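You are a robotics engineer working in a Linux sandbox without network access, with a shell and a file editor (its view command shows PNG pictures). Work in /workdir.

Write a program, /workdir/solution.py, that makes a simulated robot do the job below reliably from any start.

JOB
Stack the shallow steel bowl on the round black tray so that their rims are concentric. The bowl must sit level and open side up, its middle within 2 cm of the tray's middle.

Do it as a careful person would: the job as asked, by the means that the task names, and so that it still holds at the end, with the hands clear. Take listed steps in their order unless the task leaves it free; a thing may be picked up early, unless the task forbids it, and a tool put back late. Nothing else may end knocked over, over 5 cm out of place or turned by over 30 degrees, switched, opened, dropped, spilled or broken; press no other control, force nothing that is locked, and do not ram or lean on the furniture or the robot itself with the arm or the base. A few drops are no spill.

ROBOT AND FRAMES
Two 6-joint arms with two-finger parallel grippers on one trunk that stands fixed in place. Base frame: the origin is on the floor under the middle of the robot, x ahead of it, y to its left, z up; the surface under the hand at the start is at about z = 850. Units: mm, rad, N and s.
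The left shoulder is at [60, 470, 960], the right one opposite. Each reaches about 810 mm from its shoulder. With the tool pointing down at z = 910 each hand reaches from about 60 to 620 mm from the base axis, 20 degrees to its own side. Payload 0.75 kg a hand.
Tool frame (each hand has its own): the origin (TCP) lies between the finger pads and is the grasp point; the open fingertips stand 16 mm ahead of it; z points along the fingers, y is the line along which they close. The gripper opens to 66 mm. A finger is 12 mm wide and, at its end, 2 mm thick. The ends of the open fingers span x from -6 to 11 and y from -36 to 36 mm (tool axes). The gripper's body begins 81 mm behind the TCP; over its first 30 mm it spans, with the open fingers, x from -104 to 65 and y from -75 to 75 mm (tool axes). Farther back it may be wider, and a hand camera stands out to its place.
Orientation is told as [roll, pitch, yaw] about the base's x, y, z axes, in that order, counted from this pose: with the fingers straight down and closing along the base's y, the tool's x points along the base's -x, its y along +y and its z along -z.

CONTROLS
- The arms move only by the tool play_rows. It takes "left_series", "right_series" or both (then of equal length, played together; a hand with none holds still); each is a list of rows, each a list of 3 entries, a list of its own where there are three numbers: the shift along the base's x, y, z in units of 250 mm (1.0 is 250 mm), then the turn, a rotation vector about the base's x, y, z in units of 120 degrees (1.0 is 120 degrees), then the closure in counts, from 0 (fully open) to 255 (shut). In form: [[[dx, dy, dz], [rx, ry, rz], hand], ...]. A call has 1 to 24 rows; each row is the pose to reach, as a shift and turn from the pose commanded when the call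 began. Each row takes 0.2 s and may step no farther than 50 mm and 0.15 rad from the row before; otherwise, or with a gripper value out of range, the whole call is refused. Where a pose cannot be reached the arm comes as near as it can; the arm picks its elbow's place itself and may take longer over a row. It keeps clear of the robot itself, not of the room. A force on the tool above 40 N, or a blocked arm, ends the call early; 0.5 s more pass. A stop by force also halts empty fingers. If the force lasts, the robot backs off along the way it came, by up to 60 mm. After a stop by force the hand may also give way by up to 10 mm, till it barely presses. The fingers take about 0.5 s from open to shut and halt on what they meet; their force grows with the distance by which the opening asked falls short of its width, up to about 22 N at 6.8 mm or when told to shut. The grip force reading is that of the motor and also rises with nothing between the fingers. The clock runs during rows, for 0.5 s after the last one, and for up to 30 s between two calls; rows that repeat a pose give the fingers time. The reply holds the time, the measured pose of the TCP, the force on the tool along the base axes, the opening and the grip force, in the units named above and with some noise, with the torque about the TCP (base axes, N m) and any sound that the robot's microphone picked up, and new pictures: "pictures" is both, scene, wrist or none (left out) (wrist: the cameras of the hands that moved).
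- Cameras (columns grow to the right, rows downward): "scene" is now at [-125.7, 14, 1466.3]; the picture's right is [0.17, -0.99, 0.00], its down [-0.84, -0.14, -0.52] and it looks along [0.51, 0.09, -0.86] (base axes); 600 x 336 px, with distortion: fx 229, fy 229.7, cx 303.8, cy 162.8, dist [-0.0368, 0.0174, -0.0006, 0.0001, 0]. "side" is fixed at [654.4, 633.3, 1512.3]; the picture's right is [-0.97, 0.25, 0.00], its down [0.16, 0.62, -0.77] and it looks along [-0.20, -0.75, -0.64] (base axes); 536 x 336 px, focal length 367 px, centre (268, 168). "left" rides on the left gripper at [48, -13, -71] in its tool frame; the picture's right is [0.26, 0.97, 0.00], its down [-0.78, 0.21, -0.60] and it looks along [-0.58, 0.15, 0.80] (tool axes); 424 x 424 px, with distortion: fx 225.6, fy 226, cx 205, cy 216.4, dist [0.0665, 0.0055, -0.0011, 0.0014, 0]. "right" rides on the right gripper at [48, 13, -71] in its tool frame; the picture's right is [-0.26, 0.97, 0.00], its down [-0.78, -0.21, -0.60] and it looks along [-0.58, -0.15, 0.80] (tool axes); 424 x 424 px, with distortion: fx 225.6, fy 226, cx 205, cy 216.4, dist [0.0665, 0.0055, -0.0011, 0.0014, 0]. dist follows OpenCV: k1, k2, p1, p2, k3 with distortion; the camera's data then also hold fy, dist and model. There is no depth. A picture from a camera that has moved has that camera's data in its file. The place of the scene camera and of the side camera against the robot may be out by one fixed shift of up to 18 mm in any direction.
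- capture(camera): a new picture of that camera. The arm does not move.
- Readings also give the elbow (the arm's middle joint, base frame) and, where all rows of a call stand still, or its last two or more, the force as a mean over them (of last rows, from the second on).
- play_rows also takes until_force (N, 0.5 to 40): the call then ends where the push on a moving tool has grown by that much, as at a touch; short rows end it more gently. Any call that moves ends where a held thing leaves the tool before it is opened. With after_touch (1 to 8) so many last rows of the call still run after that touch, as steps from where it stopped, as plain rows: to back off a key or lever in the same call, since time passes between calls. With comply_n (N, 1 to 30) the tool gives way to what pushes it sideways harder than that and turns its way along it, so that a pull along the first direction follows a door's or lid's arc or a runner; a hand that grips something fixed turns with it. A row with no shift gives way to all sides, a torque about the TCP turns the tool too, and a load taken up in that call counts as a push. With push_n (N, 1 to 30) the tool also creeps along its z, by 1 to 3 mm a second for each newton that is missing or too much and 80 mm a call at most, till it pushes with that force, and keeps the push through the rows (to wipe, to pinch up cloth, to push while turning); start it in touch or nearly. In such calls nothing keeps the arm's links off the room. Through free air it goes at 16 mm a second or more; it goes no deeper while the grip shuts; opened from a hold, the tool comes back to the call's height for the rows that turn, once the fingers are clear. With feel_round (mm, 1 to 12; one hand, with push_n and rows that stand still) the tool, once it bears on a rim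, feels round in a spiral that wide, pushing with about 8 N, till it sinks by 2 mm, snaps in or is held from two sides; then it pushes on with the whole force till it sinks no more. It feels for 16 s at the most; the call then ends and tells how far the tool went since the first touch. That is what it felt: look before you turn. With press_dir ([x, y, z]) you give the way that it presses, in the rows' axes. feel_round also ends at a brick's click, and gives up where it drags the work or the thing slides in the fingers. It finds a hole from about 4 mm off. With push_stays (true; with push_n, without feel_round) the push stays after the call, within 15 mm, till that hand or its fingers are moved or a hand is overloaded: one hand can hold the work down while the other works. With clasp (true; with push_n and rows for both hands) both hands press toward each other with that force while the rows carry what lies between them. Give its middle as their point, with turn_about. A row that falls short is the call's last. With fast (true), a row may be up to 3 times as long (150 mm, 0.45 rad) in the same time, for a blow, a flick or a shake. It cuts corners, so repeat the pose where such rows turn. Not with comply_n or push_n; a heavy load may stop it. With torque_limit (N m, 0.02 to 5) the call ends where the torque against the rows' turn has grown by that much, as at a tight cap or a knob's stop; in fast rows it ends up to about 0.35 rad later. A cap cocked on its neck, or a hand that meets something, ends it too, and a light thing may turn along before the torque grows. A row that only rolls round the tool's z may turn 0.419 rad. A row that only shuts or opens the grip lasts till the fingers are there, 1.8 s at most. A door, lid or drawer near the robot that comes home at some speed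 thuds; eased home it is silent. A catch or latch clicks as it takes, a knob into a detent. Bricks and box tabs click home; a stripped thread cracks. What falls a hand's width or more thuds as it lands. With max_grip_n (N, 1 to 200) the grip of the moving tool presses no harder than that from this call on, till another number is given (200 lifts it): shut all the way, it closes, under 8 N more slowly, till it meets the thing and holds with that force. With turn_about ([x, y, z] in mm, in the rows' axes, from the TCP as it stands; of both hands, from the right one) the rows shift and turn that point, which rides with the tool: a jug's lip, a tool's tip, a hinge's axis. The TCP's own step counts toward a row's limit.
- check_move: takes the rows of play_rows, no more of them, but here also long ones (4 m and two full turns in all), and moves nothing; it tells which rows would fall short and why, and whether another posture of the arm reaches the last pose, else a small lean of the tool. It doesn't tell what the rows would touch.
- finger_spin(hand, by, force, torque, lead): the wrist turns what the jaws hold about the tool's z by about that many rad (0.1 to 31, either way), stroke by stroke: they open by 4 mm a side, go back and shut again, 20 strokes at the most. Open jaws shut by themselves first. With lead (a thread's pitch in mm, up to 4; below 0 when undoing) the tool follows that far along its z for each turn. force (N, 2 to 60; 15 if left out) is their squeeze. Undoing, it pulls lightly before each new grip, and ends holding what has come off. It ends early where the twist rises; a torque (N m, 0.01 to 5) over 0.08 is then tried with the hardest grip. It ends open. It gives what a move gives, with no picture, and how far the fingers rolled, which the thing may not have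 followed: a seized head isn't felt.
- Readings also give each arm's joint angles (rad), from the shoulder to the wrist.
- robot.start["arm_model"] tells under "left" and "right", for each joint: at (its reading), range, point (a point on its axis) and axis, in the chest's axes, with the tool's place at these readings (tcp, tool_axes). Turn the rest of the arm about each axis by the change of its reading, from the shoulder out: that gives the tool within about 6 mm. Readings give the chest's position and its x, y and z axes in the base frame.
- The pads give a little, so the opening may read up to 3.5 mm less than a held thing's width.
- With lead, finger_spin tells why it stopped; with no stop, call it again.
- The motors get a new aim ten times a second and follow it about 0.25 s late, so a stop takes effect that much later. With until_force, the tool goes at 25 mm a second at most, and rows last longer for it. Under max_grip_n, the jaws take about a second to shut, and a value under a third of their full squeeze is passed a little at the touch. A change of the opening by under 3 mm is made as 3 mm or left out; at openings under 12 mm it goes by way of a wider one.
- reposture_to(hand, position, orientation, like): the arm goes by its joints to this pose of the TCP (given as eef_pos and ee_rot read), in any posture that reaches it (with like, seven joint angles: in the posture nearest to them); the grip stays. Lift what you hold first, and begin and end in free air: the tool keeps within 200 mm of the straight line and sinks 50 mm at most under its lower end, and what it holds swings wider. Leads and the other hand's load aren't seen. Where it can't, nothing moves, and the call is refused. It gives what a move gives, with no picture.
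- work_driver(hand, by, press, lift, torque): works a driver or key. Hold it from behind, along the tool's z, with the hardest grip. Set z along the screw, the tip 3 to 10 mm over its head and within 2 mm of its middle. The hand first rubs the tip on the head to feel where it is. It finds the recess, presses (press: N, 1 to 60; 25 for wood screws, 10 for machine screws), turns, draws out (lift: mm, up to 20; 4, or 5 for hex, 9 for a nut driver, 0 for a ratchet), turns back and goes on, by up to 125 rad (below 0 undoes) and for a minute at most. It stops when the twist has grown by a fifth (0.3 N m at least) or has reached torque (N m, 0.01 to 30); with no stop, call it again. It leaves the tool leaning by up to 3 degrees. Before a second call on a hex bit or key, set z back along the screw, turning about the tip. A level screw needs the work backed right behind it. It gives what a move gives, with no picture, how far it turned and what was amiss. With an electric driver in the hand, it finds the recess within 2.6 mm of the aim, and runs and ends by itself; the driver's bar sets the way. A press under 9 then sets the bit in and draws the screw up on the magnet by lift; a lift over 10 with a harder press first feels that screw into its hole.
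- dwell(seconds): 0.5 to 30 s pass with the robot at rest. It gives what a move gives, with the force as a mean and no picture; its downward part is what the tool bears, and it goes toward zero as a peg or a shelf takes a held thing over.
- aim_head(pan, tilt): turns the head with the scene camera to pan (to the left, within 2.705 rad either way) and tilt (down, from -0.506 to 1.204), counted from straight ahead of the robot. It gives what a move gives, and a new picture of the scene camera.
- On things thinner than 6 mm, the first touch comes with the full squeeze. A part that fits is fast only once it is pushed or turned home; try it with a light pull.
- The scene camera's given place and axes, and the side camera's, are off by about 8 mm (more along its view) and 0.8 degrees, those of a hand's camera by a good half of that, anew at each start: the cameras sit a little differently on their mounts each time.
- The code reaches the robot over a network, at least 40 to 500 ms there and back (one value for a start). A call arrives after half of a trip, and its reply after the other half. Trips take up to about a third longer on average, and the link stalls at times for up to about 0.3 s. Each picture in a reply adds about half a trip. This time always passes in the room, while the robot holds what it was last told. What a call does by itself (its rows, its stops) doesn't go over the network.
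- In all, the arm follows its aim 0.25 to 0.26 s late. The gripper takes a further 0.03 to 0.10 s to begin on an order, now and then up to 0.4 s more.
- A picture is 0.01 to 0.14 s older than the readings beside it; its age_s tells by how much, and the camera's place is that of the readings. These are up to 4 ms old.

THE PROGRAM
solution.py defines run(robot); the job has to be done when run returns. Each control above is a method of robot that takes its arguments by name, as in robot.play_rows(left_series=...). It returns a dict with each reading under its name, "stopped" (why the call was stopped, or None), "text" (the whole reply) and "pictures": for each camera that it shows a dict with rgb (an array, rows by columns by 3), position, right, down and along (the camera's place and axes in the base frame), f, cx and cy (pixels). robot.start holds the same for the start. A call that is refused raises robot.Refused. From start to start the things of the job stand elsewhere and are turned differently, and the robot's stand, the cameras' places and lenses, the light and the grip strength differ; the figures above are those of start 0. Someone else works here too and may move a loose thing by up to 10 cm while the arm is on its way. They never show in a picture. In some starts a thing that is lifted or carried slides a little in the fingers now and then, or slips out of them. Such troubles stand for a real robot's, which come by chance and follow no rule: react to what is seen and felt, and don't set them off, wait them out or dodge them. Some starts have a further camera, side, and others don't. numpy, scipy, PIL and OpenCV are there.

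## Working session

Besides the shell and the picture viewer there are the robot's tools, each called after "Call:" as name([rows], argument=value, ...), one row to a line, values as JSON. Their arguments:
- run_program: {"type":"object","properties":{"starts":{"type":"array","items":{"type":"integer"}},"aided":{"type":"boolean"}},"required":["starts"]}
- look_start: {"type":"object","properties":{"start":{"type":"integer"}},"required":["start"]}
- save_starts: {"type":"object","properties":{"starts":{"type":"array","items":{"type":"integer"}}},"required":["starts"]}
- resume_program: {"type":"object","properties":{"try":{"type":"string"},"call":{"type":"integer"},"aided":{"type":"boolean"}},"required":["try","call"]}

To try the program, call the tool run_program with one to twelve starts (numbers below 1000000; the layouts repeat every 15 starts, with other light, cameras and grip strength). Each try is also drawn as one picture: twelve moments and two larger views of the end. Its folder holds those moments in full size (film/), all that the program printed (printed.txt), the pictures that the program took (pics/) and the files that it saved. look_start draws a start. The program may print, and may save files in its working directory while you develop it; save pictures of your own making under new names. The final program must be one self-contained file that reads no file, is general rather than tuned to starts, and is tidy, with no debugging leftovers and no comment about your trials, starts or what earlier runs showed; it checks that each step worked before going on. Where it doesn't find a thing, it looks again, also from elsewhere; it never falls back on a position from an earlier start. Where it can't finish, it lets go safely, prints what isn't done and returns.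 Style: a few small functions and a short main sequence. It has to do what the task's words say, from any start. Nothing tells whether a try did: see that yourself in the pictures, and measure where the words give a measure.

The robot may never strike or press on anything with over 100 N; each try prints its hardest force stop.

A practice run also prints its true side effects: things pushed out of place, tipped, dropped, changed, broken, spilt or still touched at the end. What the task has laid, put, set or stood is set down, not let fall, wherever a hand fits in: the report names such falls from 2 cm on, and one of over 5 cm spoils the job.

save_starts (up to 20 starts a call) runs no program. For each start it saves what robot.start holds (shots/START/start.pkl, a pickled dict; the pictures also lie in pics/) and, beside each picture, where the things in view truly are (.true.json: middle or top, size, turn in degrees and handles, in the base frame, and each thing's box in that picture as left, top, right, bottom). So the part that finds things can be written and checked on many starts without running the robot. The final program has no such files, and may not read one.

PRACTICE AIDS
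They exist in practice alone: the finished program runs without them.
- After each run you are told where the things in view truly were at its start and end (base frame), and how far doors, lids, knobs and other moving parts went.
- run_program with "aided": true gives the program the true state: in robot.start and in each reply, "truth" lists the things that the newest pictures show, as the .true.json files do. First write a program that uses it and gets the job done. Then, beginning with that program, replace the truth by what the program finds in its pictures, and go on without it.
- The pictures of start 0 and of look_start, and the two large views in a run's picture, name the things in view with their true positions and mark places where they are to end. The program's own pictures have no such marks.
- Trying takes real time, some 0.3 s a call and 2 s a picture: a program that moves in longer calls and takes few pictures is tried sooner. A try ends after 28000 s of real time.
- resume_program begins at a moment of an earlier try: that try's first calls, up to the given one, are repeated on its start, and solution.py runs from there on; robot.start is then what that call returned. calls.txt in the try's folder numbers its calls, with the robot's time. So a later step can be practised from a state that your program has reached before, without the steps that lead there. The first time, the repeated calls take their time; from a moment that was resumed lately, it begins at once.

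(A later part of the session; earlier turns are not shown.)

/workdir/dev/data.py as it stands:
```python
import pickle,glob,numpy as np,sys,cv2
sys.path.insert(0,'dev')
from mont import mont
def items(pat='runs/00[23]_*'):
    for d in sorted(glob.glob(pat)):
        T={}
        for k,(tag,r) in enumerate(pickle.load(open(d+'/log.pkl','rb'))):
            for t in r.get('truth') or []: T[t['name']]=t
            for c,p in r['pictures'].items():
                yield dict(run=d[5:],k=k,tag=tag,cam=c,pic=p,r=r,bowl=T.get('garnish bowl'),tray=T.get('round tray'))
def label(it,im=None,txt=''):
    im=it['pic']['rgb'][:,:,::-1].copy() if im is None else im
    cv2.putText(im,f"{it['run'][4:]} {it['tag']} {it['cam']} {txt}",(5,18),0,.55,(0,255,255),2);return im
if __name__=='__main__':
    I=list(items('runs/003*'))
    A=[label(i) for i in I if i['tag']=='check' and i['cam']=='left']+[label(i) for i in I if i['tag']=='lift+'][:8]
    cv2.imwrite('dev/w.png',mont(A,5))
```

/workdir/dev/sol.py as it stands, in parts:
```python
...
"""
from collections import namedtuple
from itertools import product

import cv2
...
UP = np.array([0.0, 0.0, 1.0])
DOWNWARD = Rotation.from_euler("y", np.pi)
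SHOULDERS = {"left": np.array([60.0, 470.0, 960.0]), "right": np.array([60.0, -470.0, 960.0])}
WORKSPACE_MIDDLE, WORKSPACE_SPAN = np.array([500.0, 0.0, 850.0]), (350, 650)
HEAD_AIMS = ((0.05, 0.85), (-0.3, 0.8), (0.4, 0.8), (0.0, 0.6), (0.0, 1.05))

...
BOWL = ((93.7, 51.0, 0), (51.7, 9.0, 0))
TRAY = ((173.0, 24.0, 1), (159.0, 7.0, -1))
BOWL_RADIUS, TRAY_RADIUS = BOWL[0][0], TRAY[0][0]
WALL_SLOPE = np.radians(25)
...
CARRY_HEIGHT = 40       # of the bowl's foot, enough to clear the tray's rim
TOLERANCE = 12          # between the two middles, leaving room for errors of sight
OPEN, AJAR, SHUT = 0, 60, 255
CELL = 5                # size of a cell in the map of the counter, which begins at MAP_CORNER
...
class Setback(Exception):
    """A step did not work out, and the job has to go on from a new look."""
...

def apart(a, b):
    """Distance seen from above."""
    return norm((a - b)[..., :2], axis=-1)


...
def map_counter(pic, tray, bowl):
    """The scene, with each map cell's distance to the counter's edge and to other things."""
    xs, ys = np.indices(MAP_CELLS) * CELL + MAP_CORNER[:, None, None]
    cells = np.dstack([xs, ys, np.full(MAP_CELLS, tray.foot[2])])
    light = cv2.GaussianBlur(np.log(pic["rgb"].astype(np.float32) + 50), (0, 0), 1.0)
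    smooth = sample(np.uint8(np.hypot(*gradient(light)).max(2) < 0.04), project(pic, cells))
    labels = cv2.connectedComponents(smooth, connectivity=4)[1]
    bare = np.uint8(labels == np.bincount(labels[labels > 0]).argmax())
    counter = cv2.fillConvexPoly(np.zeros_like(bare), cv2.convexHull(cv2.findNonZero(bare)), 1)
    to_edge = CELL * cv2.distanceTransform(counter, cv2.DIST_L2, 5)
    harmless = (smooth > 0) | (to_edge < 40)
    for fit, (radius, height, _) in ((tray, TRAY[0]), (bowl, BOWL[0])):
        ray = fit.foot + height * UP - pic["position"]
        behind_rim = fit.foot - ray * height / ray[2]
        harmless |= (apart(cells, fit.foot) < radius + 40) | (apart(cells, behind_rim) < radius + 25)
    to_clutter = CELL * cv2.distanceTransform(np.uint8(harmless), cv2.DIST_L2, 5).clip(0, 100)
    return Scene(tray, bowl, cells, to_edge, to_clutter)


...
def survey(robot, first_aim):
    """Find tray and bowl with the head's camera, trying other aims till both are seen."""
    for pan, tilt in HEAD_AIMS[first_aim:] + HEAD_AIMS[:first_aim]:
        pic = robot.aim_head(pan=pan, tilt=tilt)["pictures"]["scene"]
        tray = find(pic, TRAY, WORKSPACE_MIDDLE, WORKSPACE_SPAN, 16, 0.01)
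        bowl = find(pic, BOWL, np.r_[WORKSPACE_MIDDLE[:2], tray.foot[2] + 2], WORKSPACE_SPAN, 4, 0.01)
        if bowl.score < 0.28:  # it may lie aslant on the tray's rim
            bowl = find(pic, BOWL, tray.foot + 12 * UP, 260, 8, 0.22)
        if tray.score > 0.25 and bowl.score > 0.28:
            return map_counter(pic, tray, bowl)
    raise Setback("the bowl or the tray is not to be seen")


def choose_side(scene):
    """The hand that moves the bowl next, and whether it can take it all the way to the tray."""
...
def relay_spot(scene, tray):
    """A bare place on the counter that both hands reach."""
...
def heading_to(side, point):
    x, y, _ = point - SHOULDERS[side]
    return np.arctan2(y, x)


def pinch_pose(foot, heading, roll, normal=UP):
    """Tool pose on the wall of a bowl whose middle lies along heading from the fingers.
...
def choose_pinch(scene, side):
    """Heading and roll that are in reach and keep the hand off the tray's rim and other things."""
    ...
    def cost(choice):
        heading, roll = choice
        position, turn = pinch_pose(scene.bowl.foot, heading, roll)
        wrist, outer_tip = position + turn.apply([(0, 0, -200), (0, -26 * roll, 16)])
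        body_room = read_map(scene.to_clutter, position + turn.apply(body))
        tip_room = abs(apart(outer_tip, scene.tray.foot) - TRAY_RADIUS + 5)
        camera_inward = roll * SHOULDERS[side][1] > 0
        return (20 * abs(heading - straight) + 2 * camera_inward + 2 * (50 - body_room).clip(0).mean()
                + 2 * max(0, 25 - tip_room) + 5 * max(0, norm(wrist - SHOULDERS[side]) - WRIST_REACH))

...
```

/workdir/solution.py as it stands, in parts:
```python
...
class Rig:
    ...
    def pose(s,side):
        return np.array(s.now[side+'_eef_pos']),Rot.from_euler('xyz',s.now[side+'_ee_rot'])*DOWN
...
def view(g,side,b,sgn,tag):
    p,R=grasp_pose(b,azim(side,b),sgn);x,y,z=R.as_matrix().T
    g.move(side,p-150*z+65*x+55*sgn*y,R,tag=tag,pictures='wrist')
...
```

View /workdir/dev/w.png

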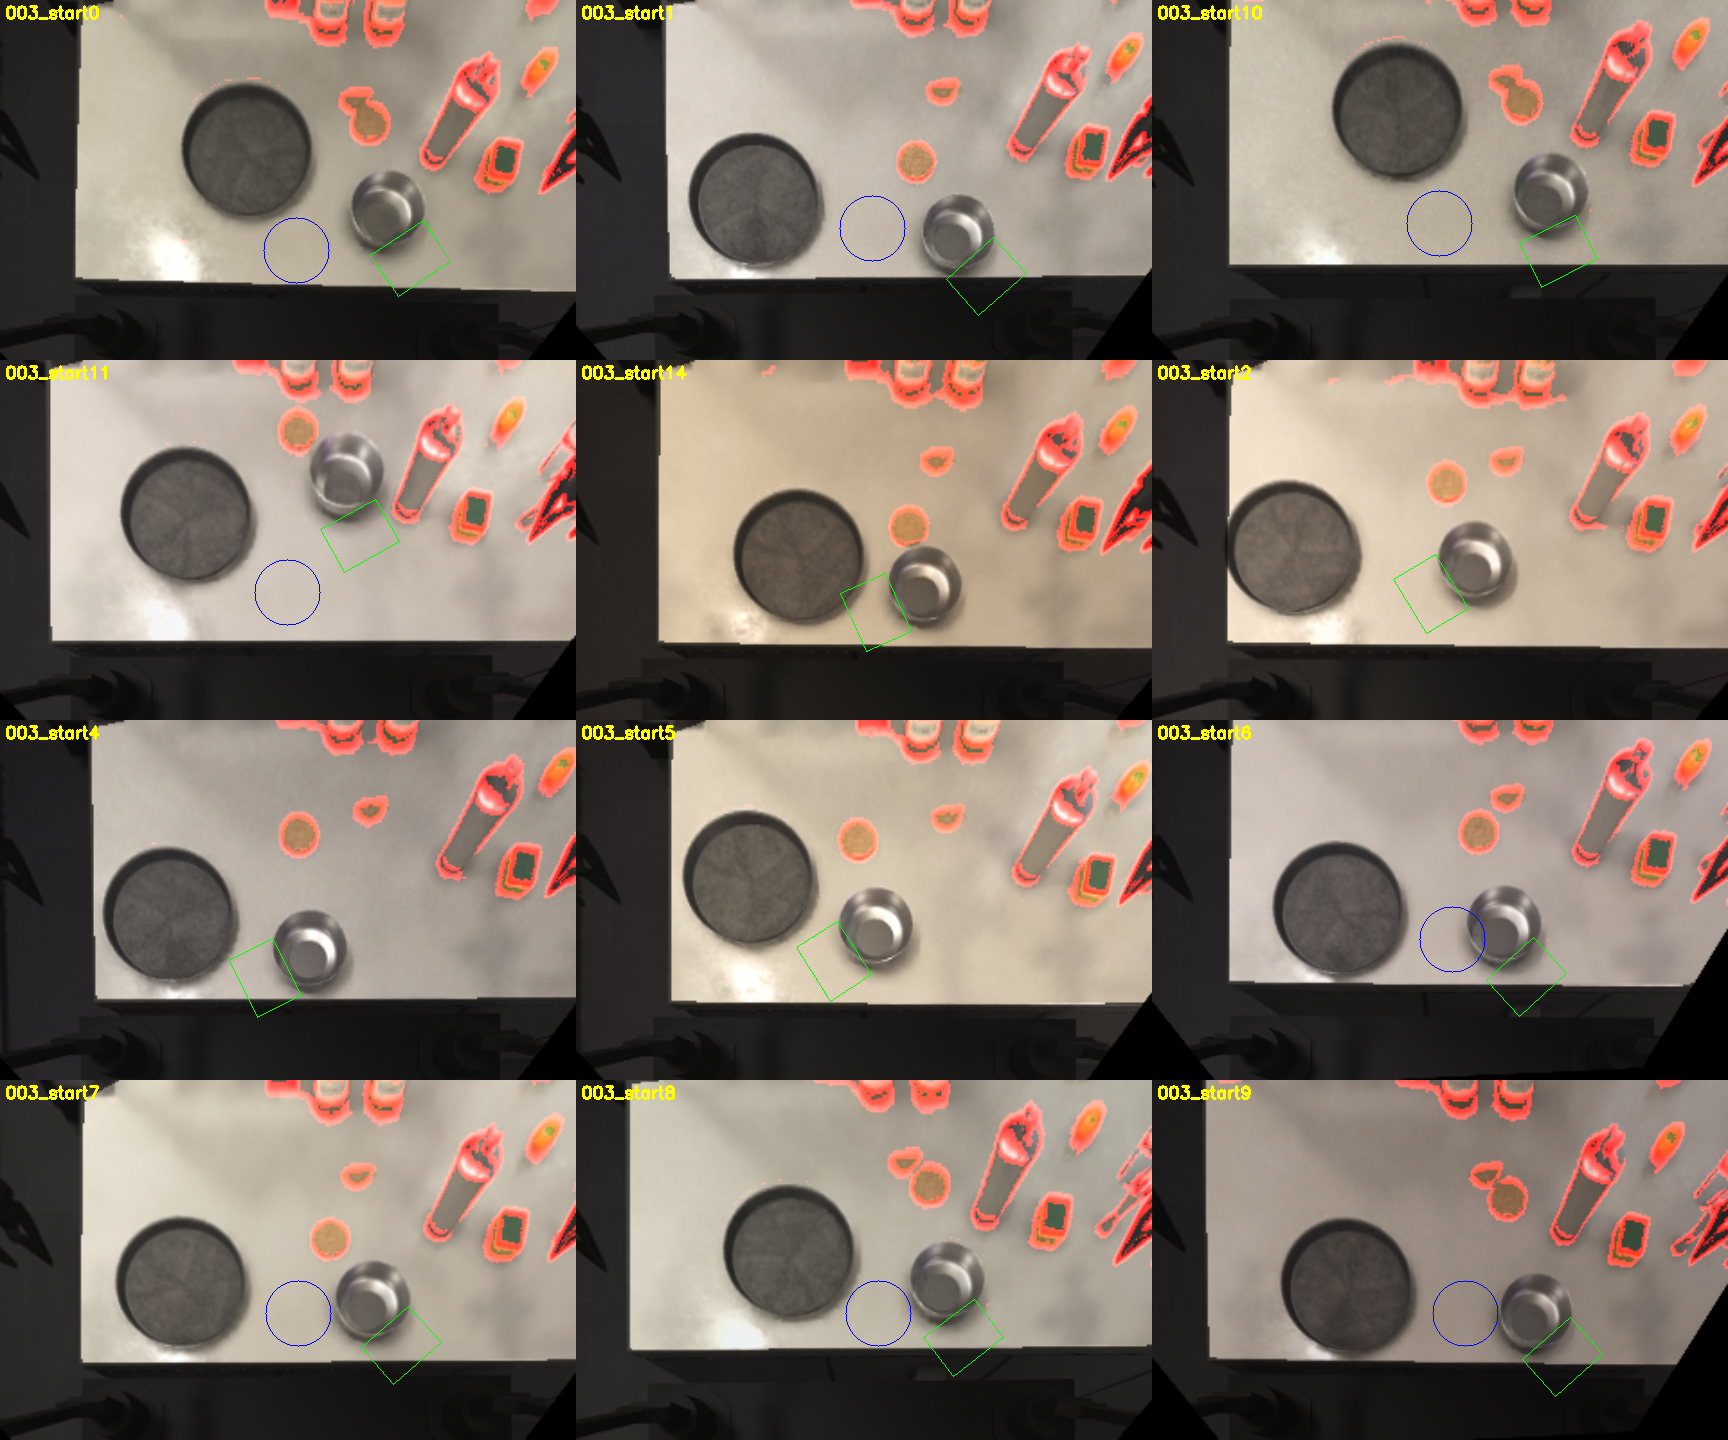

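```bash
cd /workdir; python - <<'E'
s=open('dev/sol.py').read()
s=s.replace("    to_clutter = CELL * cv2.distanceTransform(np.uint8(harmless), cv2.DIST_L2, 5).clip(0, 100)","    harmless = cv2.medianBlur(np.uint8(harmless), 3)\n    to_clutter = CELL * cv2.distanceTransform(harmless, cv2.DIST_L2, 5).clip(0, 100)")
s=s.replace("""        return (20 * abs(heading - straight) + 2 * camera_inward + 2 * (50 - body_room).clip(0).mean()
""","""        return (20 * abs(heading - straight) + 2 * camera_inward + 0.4 * max(0, 50 - body_room.min())
""")
s=s.replace("HEAD_AIMS = ((0.05, 0.85), (-0.3, 0.8), (0.4, 0.8), (0.0, 0.6), (0.0, 1.05))","HEAD_AIMS = ((0.05, 0.85), (0.15, 0.8), (-0.05, 0.8), (0.5, 0.85), (-0.4, 0.85), (0.0, 0.6))")
s=s.replace("WORKSPACE_MIDDLE, WORKSPACE_SPAN = np.array([500.0, 0.0, 850.0]), (350, 650)","COUNTER_HEIGHT = 850.0\nWORKSPACE_MIDDLE, WORKSPACE_SPAN = np.array([500.0, 0.0, COUNTER_HEIGHT]), (350, 650)")
s=s.replace("OPEN, AJAR, SHUT","ROUNDS = 12\nOPEN, AJAR, SHUT")
s=s.replace("BOWL_RADIUS, TRAY_RADIUS = BOWL[0][0], TRAY[0][0]","BOWL_RADIUS, TRAY_RADIUS, TRAY_FLOOR = BOWL[0][0], TRAY[0][0], 4.0")
s=s.replace('''def apart(a, b):''','''def at_height(point, z):
    return np.r_[point[:2], z]


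def apart(a, b):''')
s=s.replace("np.r_[WORKSPACE_MIDDLE[:2], tray.foot[2] + 2]","at_height(WORKSPACE_MIDDLE, tray.foot[2] + 2)")
s+='''

# ---------------------------------------------------------------- moving

class Hand:
    """One arm, and how it holds the bowl."""

    def __init__(self, robot, side):
        self.robot, self.side, self.reading = robot, side, robot.start
        self.grip, self.heading, self.roll, self.trim = OPEN, 0.0, 1, Rotation.identity()

    @property
    def position(self):
        return np.array(self.reading[self.side + "_eef_pos"])

    @property
    def turn(self):
        return Rotation.from_euler("xyz", self.reading[self.side + "_ee_rot"]) * DOWNWARD

    @property
    def holds(self):
        return self.grip == SHUT and 1.0 < self.reading[self.side + "_finger_gap"] < 12.0

    @property
    def foot(self):
        """Where the foot of the held bowl is."""
        return self.position - pinch_pose(np.zeros(3), self.heading, self.roll)[0]

    def move(self, position, turn, step=35, rests=1):
        """Go straight to a pose. A repeat makes up for what the soft joints fell short by."""
        shift, spin = position - self.position, (turn * self.turn.inv()).as_rotvec()
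        count = int(max(norm(shift) / step, norm(spin) / 0.13)) + 1
        if count + rests > 24:
            self.move(self.position + shift / 2, Rotation.from_rotvec(spin / 2) * self.turn, step, 0)
            return self.move(position, turn, step, rests)
        parts = np.minimum(np.arange(1, count + rests + 1) / count, 1)
        rows = [[(part * shift / 250).tolist(), (part * spin / np.radians(120)).tolist(), self.grip]
                for part in parts]
        self.reading = self.robot.play_rows(**{self.side + "_series": rows})
        if self.grip == SHUT and not self.holds:
            raise Setback("the bowl is not in the fingers")
        if self.reading["stopped"]:
            raise Setback(f"the {self.side} arm was stopped: {self.reading['stopped']}")

    def settle(self, position, turn, step=35):
        """Go to a pose and check that the hand got there."""
        for _ in range(3):
            self.move(position, turn, step)
            if norm(position - self.position) < 3.5:
                break
        if norm(position - self.position) > 12:
            raise Setback(f"the {self.side} hand fell short of its aim")

    def set_grip(self, grip):
        self.grip = grip
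        self.move(self.position, self.turn, rests=3)

    def picture(self):
        return self.robot.capture(camera=self.side)["pictures"][self.side]

    def holding_pose(self, foot):
        position, turn = pinch_pose(foot, self.heading, self.roll)
        return position, turn * self.trim

    def carry(self, place):
        """Lift the bowl and take it over a place, in short legs that keep its height true."""
        goal = place + CARRY_HEIGHT * UP
        self.settle(self.position + max(0, goal[2] - self.foot[2]) * UP, self.turn, step=10)
        start, goal = np.r_[self.foot, self.heading], np.r_[goal, heading_to(self.side, goal)]
        legs = int(max(apart(start, goal) / 60, abs(goal[3] - start[3]) / 0.3)) + 1
        for *foot, self.heading in np.linspace(start, goal, legs + 1)[1:]:
            self.move(*self.holding_pose(foot), step=20, rests=0)
        self.settle(*self.holding_pose(goal[:3]), step=20)

    def lower(self, place):
        """Let the bowl down until it stands, which shows in the hand no longer following."""
        for height in (24, 20):
            self.move(*self.holding_pose(place + height * UP), step=6)
        for height in range(16, -32, -4):
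            self.move(*self.holding_pose(place + height * UP), step=6)
            if self.foot[2] > place[2] + height + 4:
                return
        raise Setback("the bowl met no support")

    def withdraw(self):
        """Let go, with the bowl set down first, and wait out of the head's view."""
        if self.position[2] < COUNTER_HEIGHT + 150:
            self.set_grip(AJAR)
            self.move(self.position + self.turn.apply((0, 0, -60)) + 50 * UP, self.turn, step=20)
        self.grip = OPEN
        parked = SHOULDERS[self.side] + (210, 0, 140)
        if norm(parked - self.position) > 30:
            self.move(parked, DOWNWARD)


# ---------------------------------------------------------------- the job

def aim_pinch(hand, bowl):
    """The pinch pose for a bowl as the hand's camera sees it."""
    position, turn = pinch_pose(bowl.foot, hand.heading, hand.roll, bowl.normal)
    hand.trim = Rotation.identity()
    if bowl.normal[2] > np.cos(np.radians(8)):  # the bowl stands level, and the lean is the hand's
        hand.trim = hand.holding_pose(bowl.foot)[1].inv() * turn
        level = Rotation.align_vectors([UP], [bowl.normal])[0]
        position = hand.position + level.apply(position - hand.position)
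    return position, turn


def pick_up(hand, scene):
    """Look at the bowl from above, look again from just short of its rim, and pinch its wall."""
    hand.heading, hand.roll = choose_pinch(scene, hand.side)
    guess = at_height(scene.bowl.foot, COUNTER_HEIGHT)
    expected, turn = pinch_pose(guess, hand.heading, hand.roll)
    hand.move(expected + turn.apply((65, 55 * hand.roll, -150)), turn, rests=2)
    pic = hand.picture()
    bowl = find(pic, BOWL, guess, 70, 15, 0.07)
    if bowl.score < 0.4:
        bowl = find(pic, BOWL, guess + 10 * UP, 70, 15, 0.22)
    position, turn = aim_pinch(hand, bowl)
    if bowl.score < 0.3 or apart(position, expected) > 60:
        raise Setback("the bowl is not where it was")
    hand.grip = AJAR
    hand.settle(position + turn.apply((0, 0, -60)), turn)
    bowl = find(hand.picture(), BOWL, bowl.foot, 30, 6, 0.02, bowl.normal)
    if bowl.score < 0.17:
        raise Setback("the bowl is not where it was")
    position, turn = aim_pinch(hand, bowl)
    hand.move(position + turn.apply((0, 0, -45)), turn, step=15)
    hand.settle(position, turn, step=15)
    hand.set_grip(SHUT)


def track_tray(robot, tray):
    """A new scene picture, and the tray in it, for it may have been moved."""
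    pic = robot.capture(camera="scene")["pictures"]["scene"]
    tray = find(pic, TRAY, tray.foot, 120, 2, 0.003, tray.normal)
    if tray.score < 0.2:
        raise Setback("the tray is not where it was")
    return pic, tray


def sight_bias(pic, hand, tray, bias, height, span):
    """The offset from the head's measures to the arm's, renewed if the held bowl is seen."""
    expected = at_height(hand.foot - bias, tray.foot[2] + height)
    bowl = find(pic, BOWL, expected, span, 3, 0.06, tray.normal)
    if bowl.score > 0.25 and apart(bowl.foot, expected) < span:
        return at_height(hand.foot - bowl.foot, bias[2])
    return bias


def set_on_tray(hand, scene):
    bias = hand.foot - scene.bowl.foot
    hand.carry(scene.tray.foot + bias)
    pic, tray = track_tray(hand.robot, scene.tray)
    bias = sight_bias(pic, hand, tray, bias, CARRY_HEIGHT, 80)
    for _ in range(3):
        hand.carry(tray.foot + bias)
        hand.lower(tray.foot + bias)
        pic, tray = track_tray(hand.robot, tray)
        bias = sight_bias(pic, hand, tray, bias, TRAY_FLOOR, 25)
        if apart(hand.foot, tray.foot + bias) < TOLERANCE / 2:
            break


def set_within_reach(hand, scene):
    bias = hand.foot - scene.bowl.foot
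    spot = relay_spot(scene, scene.tray)
    hand.carry(spot + bias)
    tray = track_tray(hand.robot, scene.tray)[1]
    if apart(tray.foot, scene.tray.foot) > 15:
        spot = relay_spot(scene, tray)
        hand.carry(spot + bias)
    hand.lower(spot + bias)


def move_bowl(hands, scene):
    side, all_the_way = choose_side(scene)
    hand = hands[side]
    pick_up(hand, scene)
    counter = hand.foot[2]
    try:
        (set_on_tray if all_the_way else set_within_reach)(hand, scene)
    except (Setback, hand.robot.Refused):
        if hand.holds:
            hand.lower(at_height(hand.foot, counter))
        raise


def is_stacked(scene):
    level = scene.bowl.normal @ scene.tray.normal > np.cos(np.radians(5))
    return level and apart(scene.bowl.foot, scene.tray.foot) < TOLERANCE


def clear(hands):
    for hand in hands.values():
        with suppress(Setback, hand.robot.Refused):
            hand.withdraw()


def run(robot):
    hands = {side: Hand(robot, side) for side in SHOULDERS}
    clear(hands)
    for attempt in range(ROUNDS):
        try:
            scene = survey(robot, attempt % 3)
            print(f"The bowl is {apart(scene.bowl.foot, scene.tray.foot):.0f} mm from the tray's middle.")
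            if is_stacked(scene):
                print("Done: the bowl stands level in the middle of the tray.")
                return
            move_bowl(hands, scene)
        except (Setback, robot.Refused) as setback:
            print(f"Looking again: {setback}.")
        clear(hands)
    print("Not done: the bowl was not seen standing in the middle of the tray.")
'''
s=s.replace("from collections import namedtuple\n","from collections import namedtuple\nfrom contextlib import suppress\n")
open('dev/sol.py','w').write(s)
E
python dev/t_map.py
cat > dev/hook.py <<'E'


# ---- development log
_LOG=[]
_find=find
def find(pic,shape,*a):
    f=_find(pic,shape,*a)
    _LOG.append(f"   find {'bowl' if shape is BOWL else 'tray'} {'scene' if pic['rgb'].shape[1]==600 else 'wrist'} span {a[1]} foot {f.foot.round(1)} d {(f.foot-a[0]).round(1)} lean {np.degrees(f.normal[:2]).round(1)} score {f.score:.2f}")
    return f
_move=Hand.move
def _m(self,position,turn,step=35,rests=1):
    import sys
    who='<'.join(sys._getframe(k).f_code.co_name for k in (1,2))
    try: _move(self,position,turn,step,rests)
    finally:
        r=self.reading;s=self.side
        _LOG.append(f"{r['time_s']:6.1f} {s[0]} {who:22} at {self.position.round(0)} err {(self.position-position).round(1)} {np.degrees((self.turn*turn.inv()).magnitude()):.1f}deg F {r[s+'_ft_force']} gap {r[s+'_finger_gap']} {r[s+'_gripper_force']}"+(' !! '+r['text'].replace('\n',' | ') if r.get('stopped') or 'sound' in r.get('text','') else ''))
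Hand.move=_m
_run=run
def run(robot):
    try: _run(robot)
    finally: open('log.txt','w').write('\n'.join(_LOG)+'\n')
E
cat dev/sol.py dev/hook.py > solution.py; python -c "import solution"
```

```text
003_start0 right False -0.0 1 [305. -25. 848.] [np.float64(552.0), np.float64(508.0)]
003_start1 right False -0.0 1 [365. -25. 836.] [np.float64(581.0), np.float64(539.0)]
003_start10 right False -0.0 1 [380.   0. 838.] [np.float64(569.0), np.float64(569.0)]
003_start11 right False -17.0 -1 [355.   0. 851.] [np.float64(555.0), np.float64(555.0)]
003_start14 left True 0.0 -1 [300. -75. 847.] [np.float64(596.0), np.float64(462.0)]
003_start2 left True 0.0 -1 [345.   0. 840.] [np.float64(550.0), np.float64(550.0)]
003_start4 left True 0.0 -1 [360.   0. 857.] [np.float64(558.0), np.float64(558.0)]
003_start5 left True -0.0 -1 [350.   0. 845.] [np.float64(552.0), np.float64(552.0)]
003_start6 right False -0.0 1 [390. -35. 844.] [np.float64(603.0), np.float64(546.0)]
003_start7 right False -0.0 1 [350. -30. 823.] [np.float64(578.0), np.float64(527.0)]
003_start8 right False -0.0 1 [350. -40. 844.] [np.float64(587.0), np.float64(519.0)]
003_start9 right False -0.0 1 [350. -70. 877.] [np.float64(613.0), np.float64(494.0)]
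```

Call:
run_program(starts=[11,12,13])

```text
start 11: the program ran to its end; ended at 130 s after 94 calls; force stops 0; side effects: none; picture: runs/004_start11/film.png
truly, at the start (base frame, mm): garnish bowl middle [624.0, -170.0, 876.0], turned 2.0 degrees; round tray middle [544.0, 254.0, 862.0], turned -81.0 degrees; jigger middle [540.0, -680.0, 894.0], turned -90.0 degrees; plastic cup middle [570.0, -830.0, 887.0], turned -10.0 degrees; plastic cup middle [515.0, -910.0, 887.0], turned 30.0 degrees; sponge middle [540.0, -520.0, 866.0]; plastic cup middle [680.0, -750.0, 887.0], turned 70.0 degrees; plastic cup middle [650.0, -940.0, 887.0], turned -50.0 degrees; shaker lid middle [580.0, -350.0, 1004.0], turned -90.0 degrees; shaker tin middle [580.0, -350.0, 920.0], turned -90.0 degrees
truly, at the end (base frame, mm): garnish bowl middle [543.0, 251.0, 880.0], turned 100.0 degrees; round tray middle [544.0, 254.0, 862.0], turned -81.0 degrees; shaker lid middle [580.0, -350.0, 1004.0], turned -90.0 degrees; sponge middle [540.0, -520.0, 866.0]; shaker tin middle [580.0, -350.0, 920.0], turned -90.0 degrees; jigger middle [540.0, -680.0, 894.0], turned -90.0 degrees
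truly, parts that move: lime cordial pump slides from 0 (shut) to 18 (open) mm: -0 at the start, -0 to -0 on the way, -0 at the end; sugar syrup pump slides from 0 (shut) to 18 (open) mm: -0 at the start, -0 to -0 on the way, -0 at the end
The bowl is 431 mm from the tray's middle.
Looking again: the bowl is not where it was.
The bowl is 492 mm from the tray's middle.
The bowl is 337 mm from the tray's middle.
The bowl is 4 mm from the tray's middle.
Done: the bowl stands level in the middle of the tray.

start 12: the program ran to its end; ended at 112 s after 78 calls; force stops 0; side effects: none; picture: runs/004_start12/film.png
truly, at the start (base frame, mm): garnish bowl middle [426.0, -230.0, 876.0], turned -34.0 degrees; round tray middle [514.0, 240.0, 862.0], turned -156.0 degrees; coaster middle [660.0, -190.0, 853.0], turned -90.0 degrees; shaker lid middle [580.0, -450.0, 1004.0], turned -90.0 degrees; shaker tin middle [580.0, -450.0, 920.0], turned -90.0 degrees
truly, at the end (base frame, mm): garnish bowl middle [512.0, 240.0, 880.0], turned 26.0 degrees; round tray middle [514.0, 240.0, 862.0], turned -156.0 degrees; shaker lid middle [580.0, -450.0, 1004.0], turned -90.0 degrees; shaker tin middle [580.0, -450.0, 920.0], turned -90.0 degrees; sponge middle [540.0, -620.0, 866.0]
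The bowl is 476 mm from the tray's middle.
The bowl is 309 mm from the tray's middle.
The bowl is 3 mm from the tray's middle.
Done: the bowl stands level in the middle of the tray.

start 13: the program ran to its end; ended at 92 s after 59 calls; force stops 0; side effects: none; picture: runs/004_start13/film.png
truly, at the start (base frame, mm): garnish bowl middle [433.0, -114.0, 876.0], turned 161.0 degrees; round tray middle [456.0, 343.0, 862.0], turned -141.0 degrees; coaster middle [626.0, -100.0, 853.0], turned -90.0 degrees
truly, at the end (base frame, mm): garnish bowl middle [455.0, 338.0, 880.0], turned -160.0 degrees; round tray middle [456.0, 343.0, 862.0], turned -141.0 degrees; shaker lid middle [630.0, -400.0, 1004.0], turned -90.0 degrees; sponge middle [590.0, -570.0, 866.0]; shaker tin middle [630.0, -400.0, 920.0], turned -90.0 degrees
truly, parts that move: bar power switch turns from 0 (shut) to 90 (open) degrees: 90 at the start, 90 to 90 on the way, 90 at the end
The bowl is 454 mm from the tray's middle.
The bowl is 3 mm from the tray's middle.
Done: the bowl stands level in the middle of the tray.
```

```bash
cd /workdir; cut -c1-170 runs/004_start11/log.txt
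```

```text
   2.5 l _m<withdraw            at [ 275.  470. 1102.] err [ 4.6 -0.3  2.3] 0.8deg F [12.3, -1.4, 6.3] gap 66.0 0.0
   4.9 r _m<withdraw            at [ 274. -470. 1102.] err [ 3.8 -0.3  1.6] 0.6deg F [10.5, -0.7, 4.1] gap 66.0 0.0
   find tray scene span (350, 650) foot [547.9 271.3 850.4] d [ 47.9 271.3   0.4] lean [-0.1 -0. ] score 0.61
   find bowl scene span (350, 650) foot [ 632.2 -151.1  851.8] d [ 132.2 -151.1   -0.6] lean [ 0.1 -0. ] score 0.36
  12.0 r _m<pick_up             at [ 540. -239. 1047.] err [-6.6 -3.6 -3.4] 1.2deg F [-16.6, -8.2, -6.7] gap 66.0 0.0
   find bowl wrist span 70 foot [ 618.3 -169.4  849.8] d [-13.8 -18.3  -0.2] lean [ 1.4 -3.1] score 0.56
  14.2 r _m<settle              at [ 516. -204.  949.] err [1.7 2.1 5.2] 0.7deg F [2.5, 0.8, 6.7] gap 49.9 0.1
  15.1 r _m<settle              at [ 514. -205.  944.] err [-0.3  0.8 -0. ] 0.2deg F [1.8, 1.7, 6.5] gap 49.9 0.1
   find bowl wrist span 30 foot [ 647.3 -197.   851.5] d [ 28.9 -27.6   1.7] lean [ 0.9 -3.5] score 0.08
  16.9 r _m<set_grip            at [ 514. -206.  943.] err [-0.4 -0.4 -0.9] 0.1deg F [1.6, 1.2, 5.8] gap 49.9 0.1
  18.8 r _m<withdraw            at [ 493. -214. 1024.] err [  3.2   0.2 -23.5] 2.9deg F [2.0, -0.1, -9.0] gap 49.9 0.1
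  22.4 r _m<withdraw            at [ 274. -469. 1122.] err [ 3.7  1.3 22.2] 3.2deg F [11.6, 1.4, 6.5] gap 66.0 0.0
   find tray scene span (350, 650) foot [544.7 270.7 851.6] d [ 44.7 270.7   1.6] lean [-0.2 -0.1] score 0.61
   find bowl scene span (350, 650) foot [ 652.9 -209.4  853.6] d [ 152.9 -209.4    0. ] lean [-0. -0.] score 0.36
  28.6 r _m<pick_up             at [ 529. -239. 1048.] err [-7.7 -1.3 -2.5] 1.3deg F [-17.2, -11.2, -4.5] gap 66.0 0.0
   find bowl wrist span 70 foot [ 651.4 -231.5  844.4] d [ -1.5 -22.1  -5.6] lean [ 1.6 -2. ] score 0.55
  30.7 r _m<settle              at [ 554. -203.  947.] err [1.9 0.4 2.8] 0.6deg F [-0.7, -0.4, 5.1] gap 49.9 0.0
   find bowl wrist span 30 foot [ 651.5 -235.7  845.3] d [ 0.1 -4.2  1. ] lean [ 1.1 -1.9] score 0.33
  32.3 r _m<pick_up             at [ 554. -203.  932.] err [-0.1  2.3  1.5] 0.5deg F [1.8, 2.4, 6.1] gap 49.9 0.1
  33.9 r _m<settle              at [ 568. -213.  886.] err [-3.1 -2.5 -3.7] 0.9deg F [-12.5, -6.8, 2.7] gap 49.9 0.2
  34.8 r _m<settle              at [ 571. -212.  887.] err [-0.5 -2.  -2.2] 0.3deg F [-16.3, -10.3, 0.0] gap 49.9 0.1
  36.4 r _m<set_grip            at [ 572. -212.  888.] err [1.4 0.7 1.2] 0.3deg F [-16.5, -10.2, 0.4] gap 2.4 33.3
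  37.9 r _m<settle              at [ 570. -212.  905.] err [ -1.5  -0.3 -21.3] 2.0deg F [-6.7, -5.0, -7.7] gap 2.4 33.0
  39.3 r _m<settle              at [ 572. -211.  918.] err [ 0.4  0.7 -8.9] 1.1deg F [2.5, 1.2, -10.1] gap 2.4 33.6
  40.2 r _m<settle              at [ 573. -210.  929.] err [1.4 1.6 2.8] 0.5deg F [23.9, 15.2, -2.3] gap 2.4 33.1
  41.4 r _m<carry               at [ 529. -197.  934.] err [ 2.1 -1.3  5.5] 1.0deg F [18.7, 13.8, -2.5] gap 2.4 32.6
  42.5 r _m<carry               at [ 484. -183.  931.] err [ 0.4 -0.3  2.4] 0.5deg F [15.8, 13.5, -4.1] gap 2.4 32.6
  43.6 r _m<carry               at [ 442. -170.  931.] err [-0.4 -0.5  2.8] 0.4deg F [14.9, 12.9, -3.1] gap 2.4 32.8
  44.8 r _m<carry               at [ 406. -155.  929.] err [ 0.6 -0.   1.3] 0.5deg F [13.2, 12.9, -3.1] gap 2.4 33.4
  45.8 r _m<carry               at [ 370. -140.  929.] err [ 0.1 -0.3  2.2] 0.4deg F [11.7, 13.4, -4.1] gap 2.4 33.1
  46.7 r _m<carry               at [ 338. -122.  928.] err [0.3 0.2 1. ] 0.4deg F [10.4, 13.3, -4.1] gap 2.4 33.1
  47.7 r _m<carry               at [ 307. -103.  927.] err [-0.2  0.2  0.2] 0.2deg F [9.6, 13.7, -5.4] gap 2.4 33.2
  48.6 r _m<settle              at [ 307. -103.  927.] err [-0.6  0.2  0.2] 0.2deg F [9.6, 13.6, -3.0] gap 2.4 32.8
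   find tray scene span 120 foot [544.9 270.8 851.5] d [ 0.2  0.1 -0.1] lean [-0.2 -0.1] score 0.61
  50.5 r _m<lower               at [ 307. -103.  920.] err [-0.6  0.3  9.5] 1.5deg F [5.0, 7.4, 0.8] gap 2.4 33.0
  51.8 r _m<lower               at [ 307. -104.  912.] err [-0.4 -0.3  6.1] 0.8deg F [-0.7, -1.4, 4.7] gap 2.4 33.3
  53.0 r _m<lower               at [ 307. -102.  904.] err [-0.3  0.9  1.2] 0.5deg F [0.3, 1.6, 4.9] gap 2.4 32.8
  53.9 r _m<lower               at [ 307. -103.  898.] err [-0.4  0.3 -0.4] 0.3deg F [-0.2, -1.5, 3.8] gap 2.4 33.4
  54.9 r _m<lower               at [ 308. -102.  895.] err [0.3 0.8 0.5] 0.3deg F [0.3, 1.6, 6.0] gap 2.4 33.3
  55.8 r _m<lower               at [ 308. -103.  891.] err [ 0.6 -0.2  0.5] 0.6deg F [0.8, 2.3, 6.1] gap 2.4 32.7
  56.8 r _m<lower               at [ 308. -103.  890.] err [ 0.8 -0.   3.6] 0.6deg F [-6.8, -7.5, 6.3] gap 2.4 32.5
  57.9 r _m<lower               at [ 310. -102.  889.] err [2.  1.5 7. ] 1.2deg F [-3.9, -5.4, 15.3] gap 2.4 33.1
  59.7 r _m<set_grip            at [ 307. -103.  879.] err [ -2.5  -1.5 -10.7] 1.6deg F [-0.3, -0.6, 4.8] gap 50.9 0.2
  61.6 r _m<withdraw            at [ 293. -125.  966.] err [ -2.1  -1.3 -17.6] 2.4deg F [1.2, 1.0, -9.8] gap 50.9 0.0
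  66.4 r _m<withdraw            at [ 271. -469. 1117.] err [ 1.   1.1 17.2] 2.7deg F [-8.8, -0.3, -10.5] gap 66.0 0.0
   find tray scene span (350, 650) foot [548.7 271.  850.6] d [ 48.7 271.    0.6] lean [-0.1  0. ] score 0.61
   find bowl scene span (350, 650) foot [361.9  -9.9 850.9] d [-138.1   -9.9   -1.7] lean [ 0.2 -0. ] score 0.57
  73.1 l _m<pick_up             at [ 247.   45. 1048.] err [-5.9  4.5 -1.9] 1.8deg F [-5.3, 15.0, -4.6] gap 66.0 0.0
   find bowl wrist span 70 foot [360.3 -23.2 850.9] d [ -1.6 -13.3   0.9] lean [-1.2 -2.4] score 0.57
  75.2 l _m<settle              at [295.  58. 954.] err [-0.2 -3.5  6.8] 0.9deg F [-0.1, -2.5, 7.0] gap 49.9 0.1
  76.2 l _m<settle              at [295.  62. 946.] err [-0.4 -0.1 -1. ] 0.2deg F [0.2, -3.5, 7.1] gap 49.9 0.0
   find bowl wrist span 30 foot [354.7 -22.1 848.9] d [-5.6  1.1 -2. ] lean [-1.4 -2.1] score 0.30
  77.5 l _m<pick_up             at [295.  63. 932.] err [ 0.7 -0.2 -0.1] 0.6deg F [0.6, -2.7, 7.2] gap 49.9 0.0
  78.9 l _m<settle              at [303.  52. 886.] err [-3.2  4.2 -5.4] 1.0deg F [-7.2, 13.1, 2.1] gap 49.9 0.0
  80.0 l _m<settle              at [307.  48. 892.] err [ 1.2 -0.5  0.1] 0.4deg F [-8.7, 12.0, 1.4] gap 49.9 0.0
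  81.5 l _m<set_grip            at [308.  47. 892.] err [ 0.9 -0.4  0.2] 0.4deg F [-5.4, 8.9, 2.5] gap 3.4 33.2
  83.0 l _m<settle              at [307.  49. 908.] err [ -1.2   2.  -23.5] 2.7deg F [0.0, -1.1, -11.3] gap 3.4 32.8
  84.4 l _m<settle              at [308.  47. 931.] err [ 0.4 -0.3 -0.3] 0.2deg F [0.8, -3.4, -10.3] gap 3.4 33.3
  85.6 l _m<carry               at [333.  85. 938.] err [ 0.7 -4.1  6.4] 0.9deg F [10.6, -17.3, -2.8] gap 3.4 32.7
  86.8 l _m<carry               at [356. 130. 934.] err [-1.2 -0.9  2.3] 0.3deg F [11.7, -14.6, -4.0] gap 3.4 33.2
  87.9 l _m<carry               at [384. 171. 933.] err [ 1.6 -0.1  1.5] 0.3deg F [12.5, -13.4, -3.3] gap 3.4 32.6
  89.1 l _m<carry               at [408. 210. 933.] err [-0.1 -1.6  1.2] 0.2deg F [12.9, -10.4, -4.3] gap 3.4 32.7
  90.2 l _m<carry               at [434. 252. 931.] err [-0.7  1.1 -0.1] 0.4deg F [10.0, -6.8, -5.3] gap 3.4 33.4
  91.4 l _m<carry               at [458. 292. 936.] err [-3.   1.7  4.4] 0.9deg F [-8.2, 3.0, -7.5] gap 3.4 32.5
  92.3 l _m<settle              at [462. 291. 938.] err [0.1 0.8 6.1] 0.7deg F [-15.3, 6.4, -4.1] gap 3.4 32.6
  93.3 l _m<settle              at [462. 290. 933.] err [0.3 0.3 1.6] 0.2deg F [-10.6, 4.5, -0.6] gap 3.4 33.6
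   find tray scene span 120 foot [548.7 271.2 850.9] d [0.  0.2 0.4] lean [-0.1 -0. ] score 0.37
   find bowl scene span 80 foot [543.9 267.1 891. ] d [-5.  -4.2  0.1] lean [-0.8 -1. ] score 0.36
  95.1 l _m<settle              at [462. 290. 933.] err [ 0.3 -0.1 -0.1] 0.1deg F [-11.5, 4.9, -0.6] gap 3.4 33.2
  95.9 l _m<carry               at [466. 292. 931.] err [-0.5 -1.3 -0.5] 0.4deg F [-14.2, 5.9, -4.0] gap 3.4 32.8
  96.8 l _m<settle              at [468. 293. 932.] err [ 1.4 -0.6 -0.1] 0.3deg F [-4.2, 0.7, 1.7] gap 3.4 33.1
  98.2 l _m<lower               at [469. 294. 921.] err [2.8 0.7 5. ] 0.7deg F [1.9, -0.7, 4.9] gap 3.4 33.2
  99.3 l _m<lower               at [466. 294. 912.] err [-0.   0.2  0.5] 0.2deg F [1.9, 0.3, 5.9] gap 3.4 32.7
 100.3 l _m<lower               at [466. 293. 907.] err [-0.3 -0.6 -1. ] 0.2deg F [1.8, -1.9, 5.8] gap 3.4 32.7
 101.2 l _m<lower               at [466. 293. 904.] err [-0.2 -0.7  0.5] 0.2deg F [2.0, -1.8, 4.7] gap 3.4 33.0
 102.2 l _m<lower               at [466. 295. 900.] err [0.3 1.2 0.2] 0.4deg F [2.4, -0.6, 5.9] gap 3.4 32.3
 103.2 l _m<lower               at [467. 293. 898.] err [ 1.1 -0.7  1.8] 0.5deg F [1.1, -1.2, 6.8] gap 3.4 33.2
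 104.1 l _m<lower               at [468. 293. 896.] err [ 1.3 -0.4  3.7] 0.7deg F [0.1, 0.2, 10.8] gap 3.4 33.0
 105.2 l _m<lower               at [468. 293. 895.] err [ 2.3 -0.6  6.8] 0.9deg F [-2.8, 1.2, 17.0] gap 3.4 33.1
   find tray scene span 120 foot [547.  270.5 851.3] d [-1.7 -0.8  0.3] lean [-0.1 -0. ] score 0.40
   find bowl scene span 25 foot [555.5 270.3 855.7] d [ 4.5 -0.3  0.5] lean [-2.8 -1.6] score 0.34
 107.7 l _m<settle              at [461. 296. 902.] err [ -7.7   3.5 -30.5] 4.0deg F [0.4, 0.3, -11.1] gap 3.4 33.1
 109.3 l _m<settle              at [468. 293. 927.] err [-0.7 -0.1 -4.9] 1.0deg F [4.6, -0.6, -10.1] gap 3.4 32.8
 110.2 l _m<settle              at [469. 293. 932.] err [ 0.1 -0.4 -0.2] 0.3deg F [4.7, -1.5, -10.4] gap 3.4 33.7
 111.0 l _m<carry               at [466. 292. 938.] err [ 5.3 -1.4  5.9] 1.2deg F [15.4, -7.7, -5.4] gap 3.4 32.7
 111.9 l _m<settle              at [459. 293. 933.] err [-0.9 -0.2  0.6] 0.5deg F [16.0, -6.6, -4.1] gap 3.4 32.7
 113.2 l _m<lower               at [458. 293. 928.] err [-1.7 -0.5 11.4] 1.3deg F [5.3, -4.9, 2.9] gap 3.4 32.8
 114.8 l _m<lower               at [460. 293. 917.] err [-0.4 -0.5  4.5] 0.6deg F [-1.4, 0.6, 4.6] gap 3.4 32.8
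 116.0 l _m<lower               at [462. 294. 909.] err [1.4 0.9 1. ] 0.3deg F [1.2, 0.9, 6.2] gap 3.4 32.6
 116.9 l _m<lower               at [461. 294. 904.] err [0.4 0.7 0.3] 0.4deg F [1.9, -0.5, 5.2] gap 3.4 32.8
 117.9 l _m<lower               at [460. 294. 900.] err [-0.3 -0.1 -0.6] 0.4deg F [2.8, 1.0, 4.6] gap 3.4 33.2
 118.8 l _m<lower               at [461. 293. 897.] err [ 0.6 -0.6  1.1] 0.5deg F [1.9, -0.7, 5.8] gap 3.4 32.8
 119.8 l _m<lower               at [461. 293. 896.] err [ 0.9 -0.8  3.5] 0.6deg F [0.1, -0.4, 9.7] gap 3.4 33.2
 120.9 l _m<lower               at [462. 293. 895.] err [ 1.9 -0.9  6.4] 1.0deg F [-4.9, 2.4, 14.4] gap 3.4 33.4
   find tray scene span 120 foot [546.7 270.8 851.7] d [-0.3  0.3  0.4] lean [-0.1 -0. ] score 0.42
   find bowl scene span 25 foot [546.8 266.7 856. ] d [-2.1 -2.9  0.3] lean [-2.4 -0.8] score 0.35
 123.6 l _m<set_grip            at [460. 295. 886.] err [-2.   1.9 -9.1] 1.3deg F [0.7, 1.4, 5.7] gap 50.9 0.1
 125.5 l _m<withdraw            at [435. 303. 972.] err [ -2.3   1.4 -18.7] 2.5deg F [1.7, -0.6, -9.6] gap 50.9 0.1
 128.4 l _m<withdraw            at [ 274.  467. 1111.] err [ 3.6 -3.  10.6] 3.7deg F [3.6, -0.6, -8.6] gap 65.8 0.1
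   find tray scene span (350, 650) foot [547.2 271.  850.8] d [ 47.2 271.    0.8] lean [-0.1 -0. ] score 0.60
   find bowl scene span (350, 650) foot [545.2 267.1 853.8] d [ 45.2 267.1   1. ] lean [-0.1 -0.1] score 0.36
```

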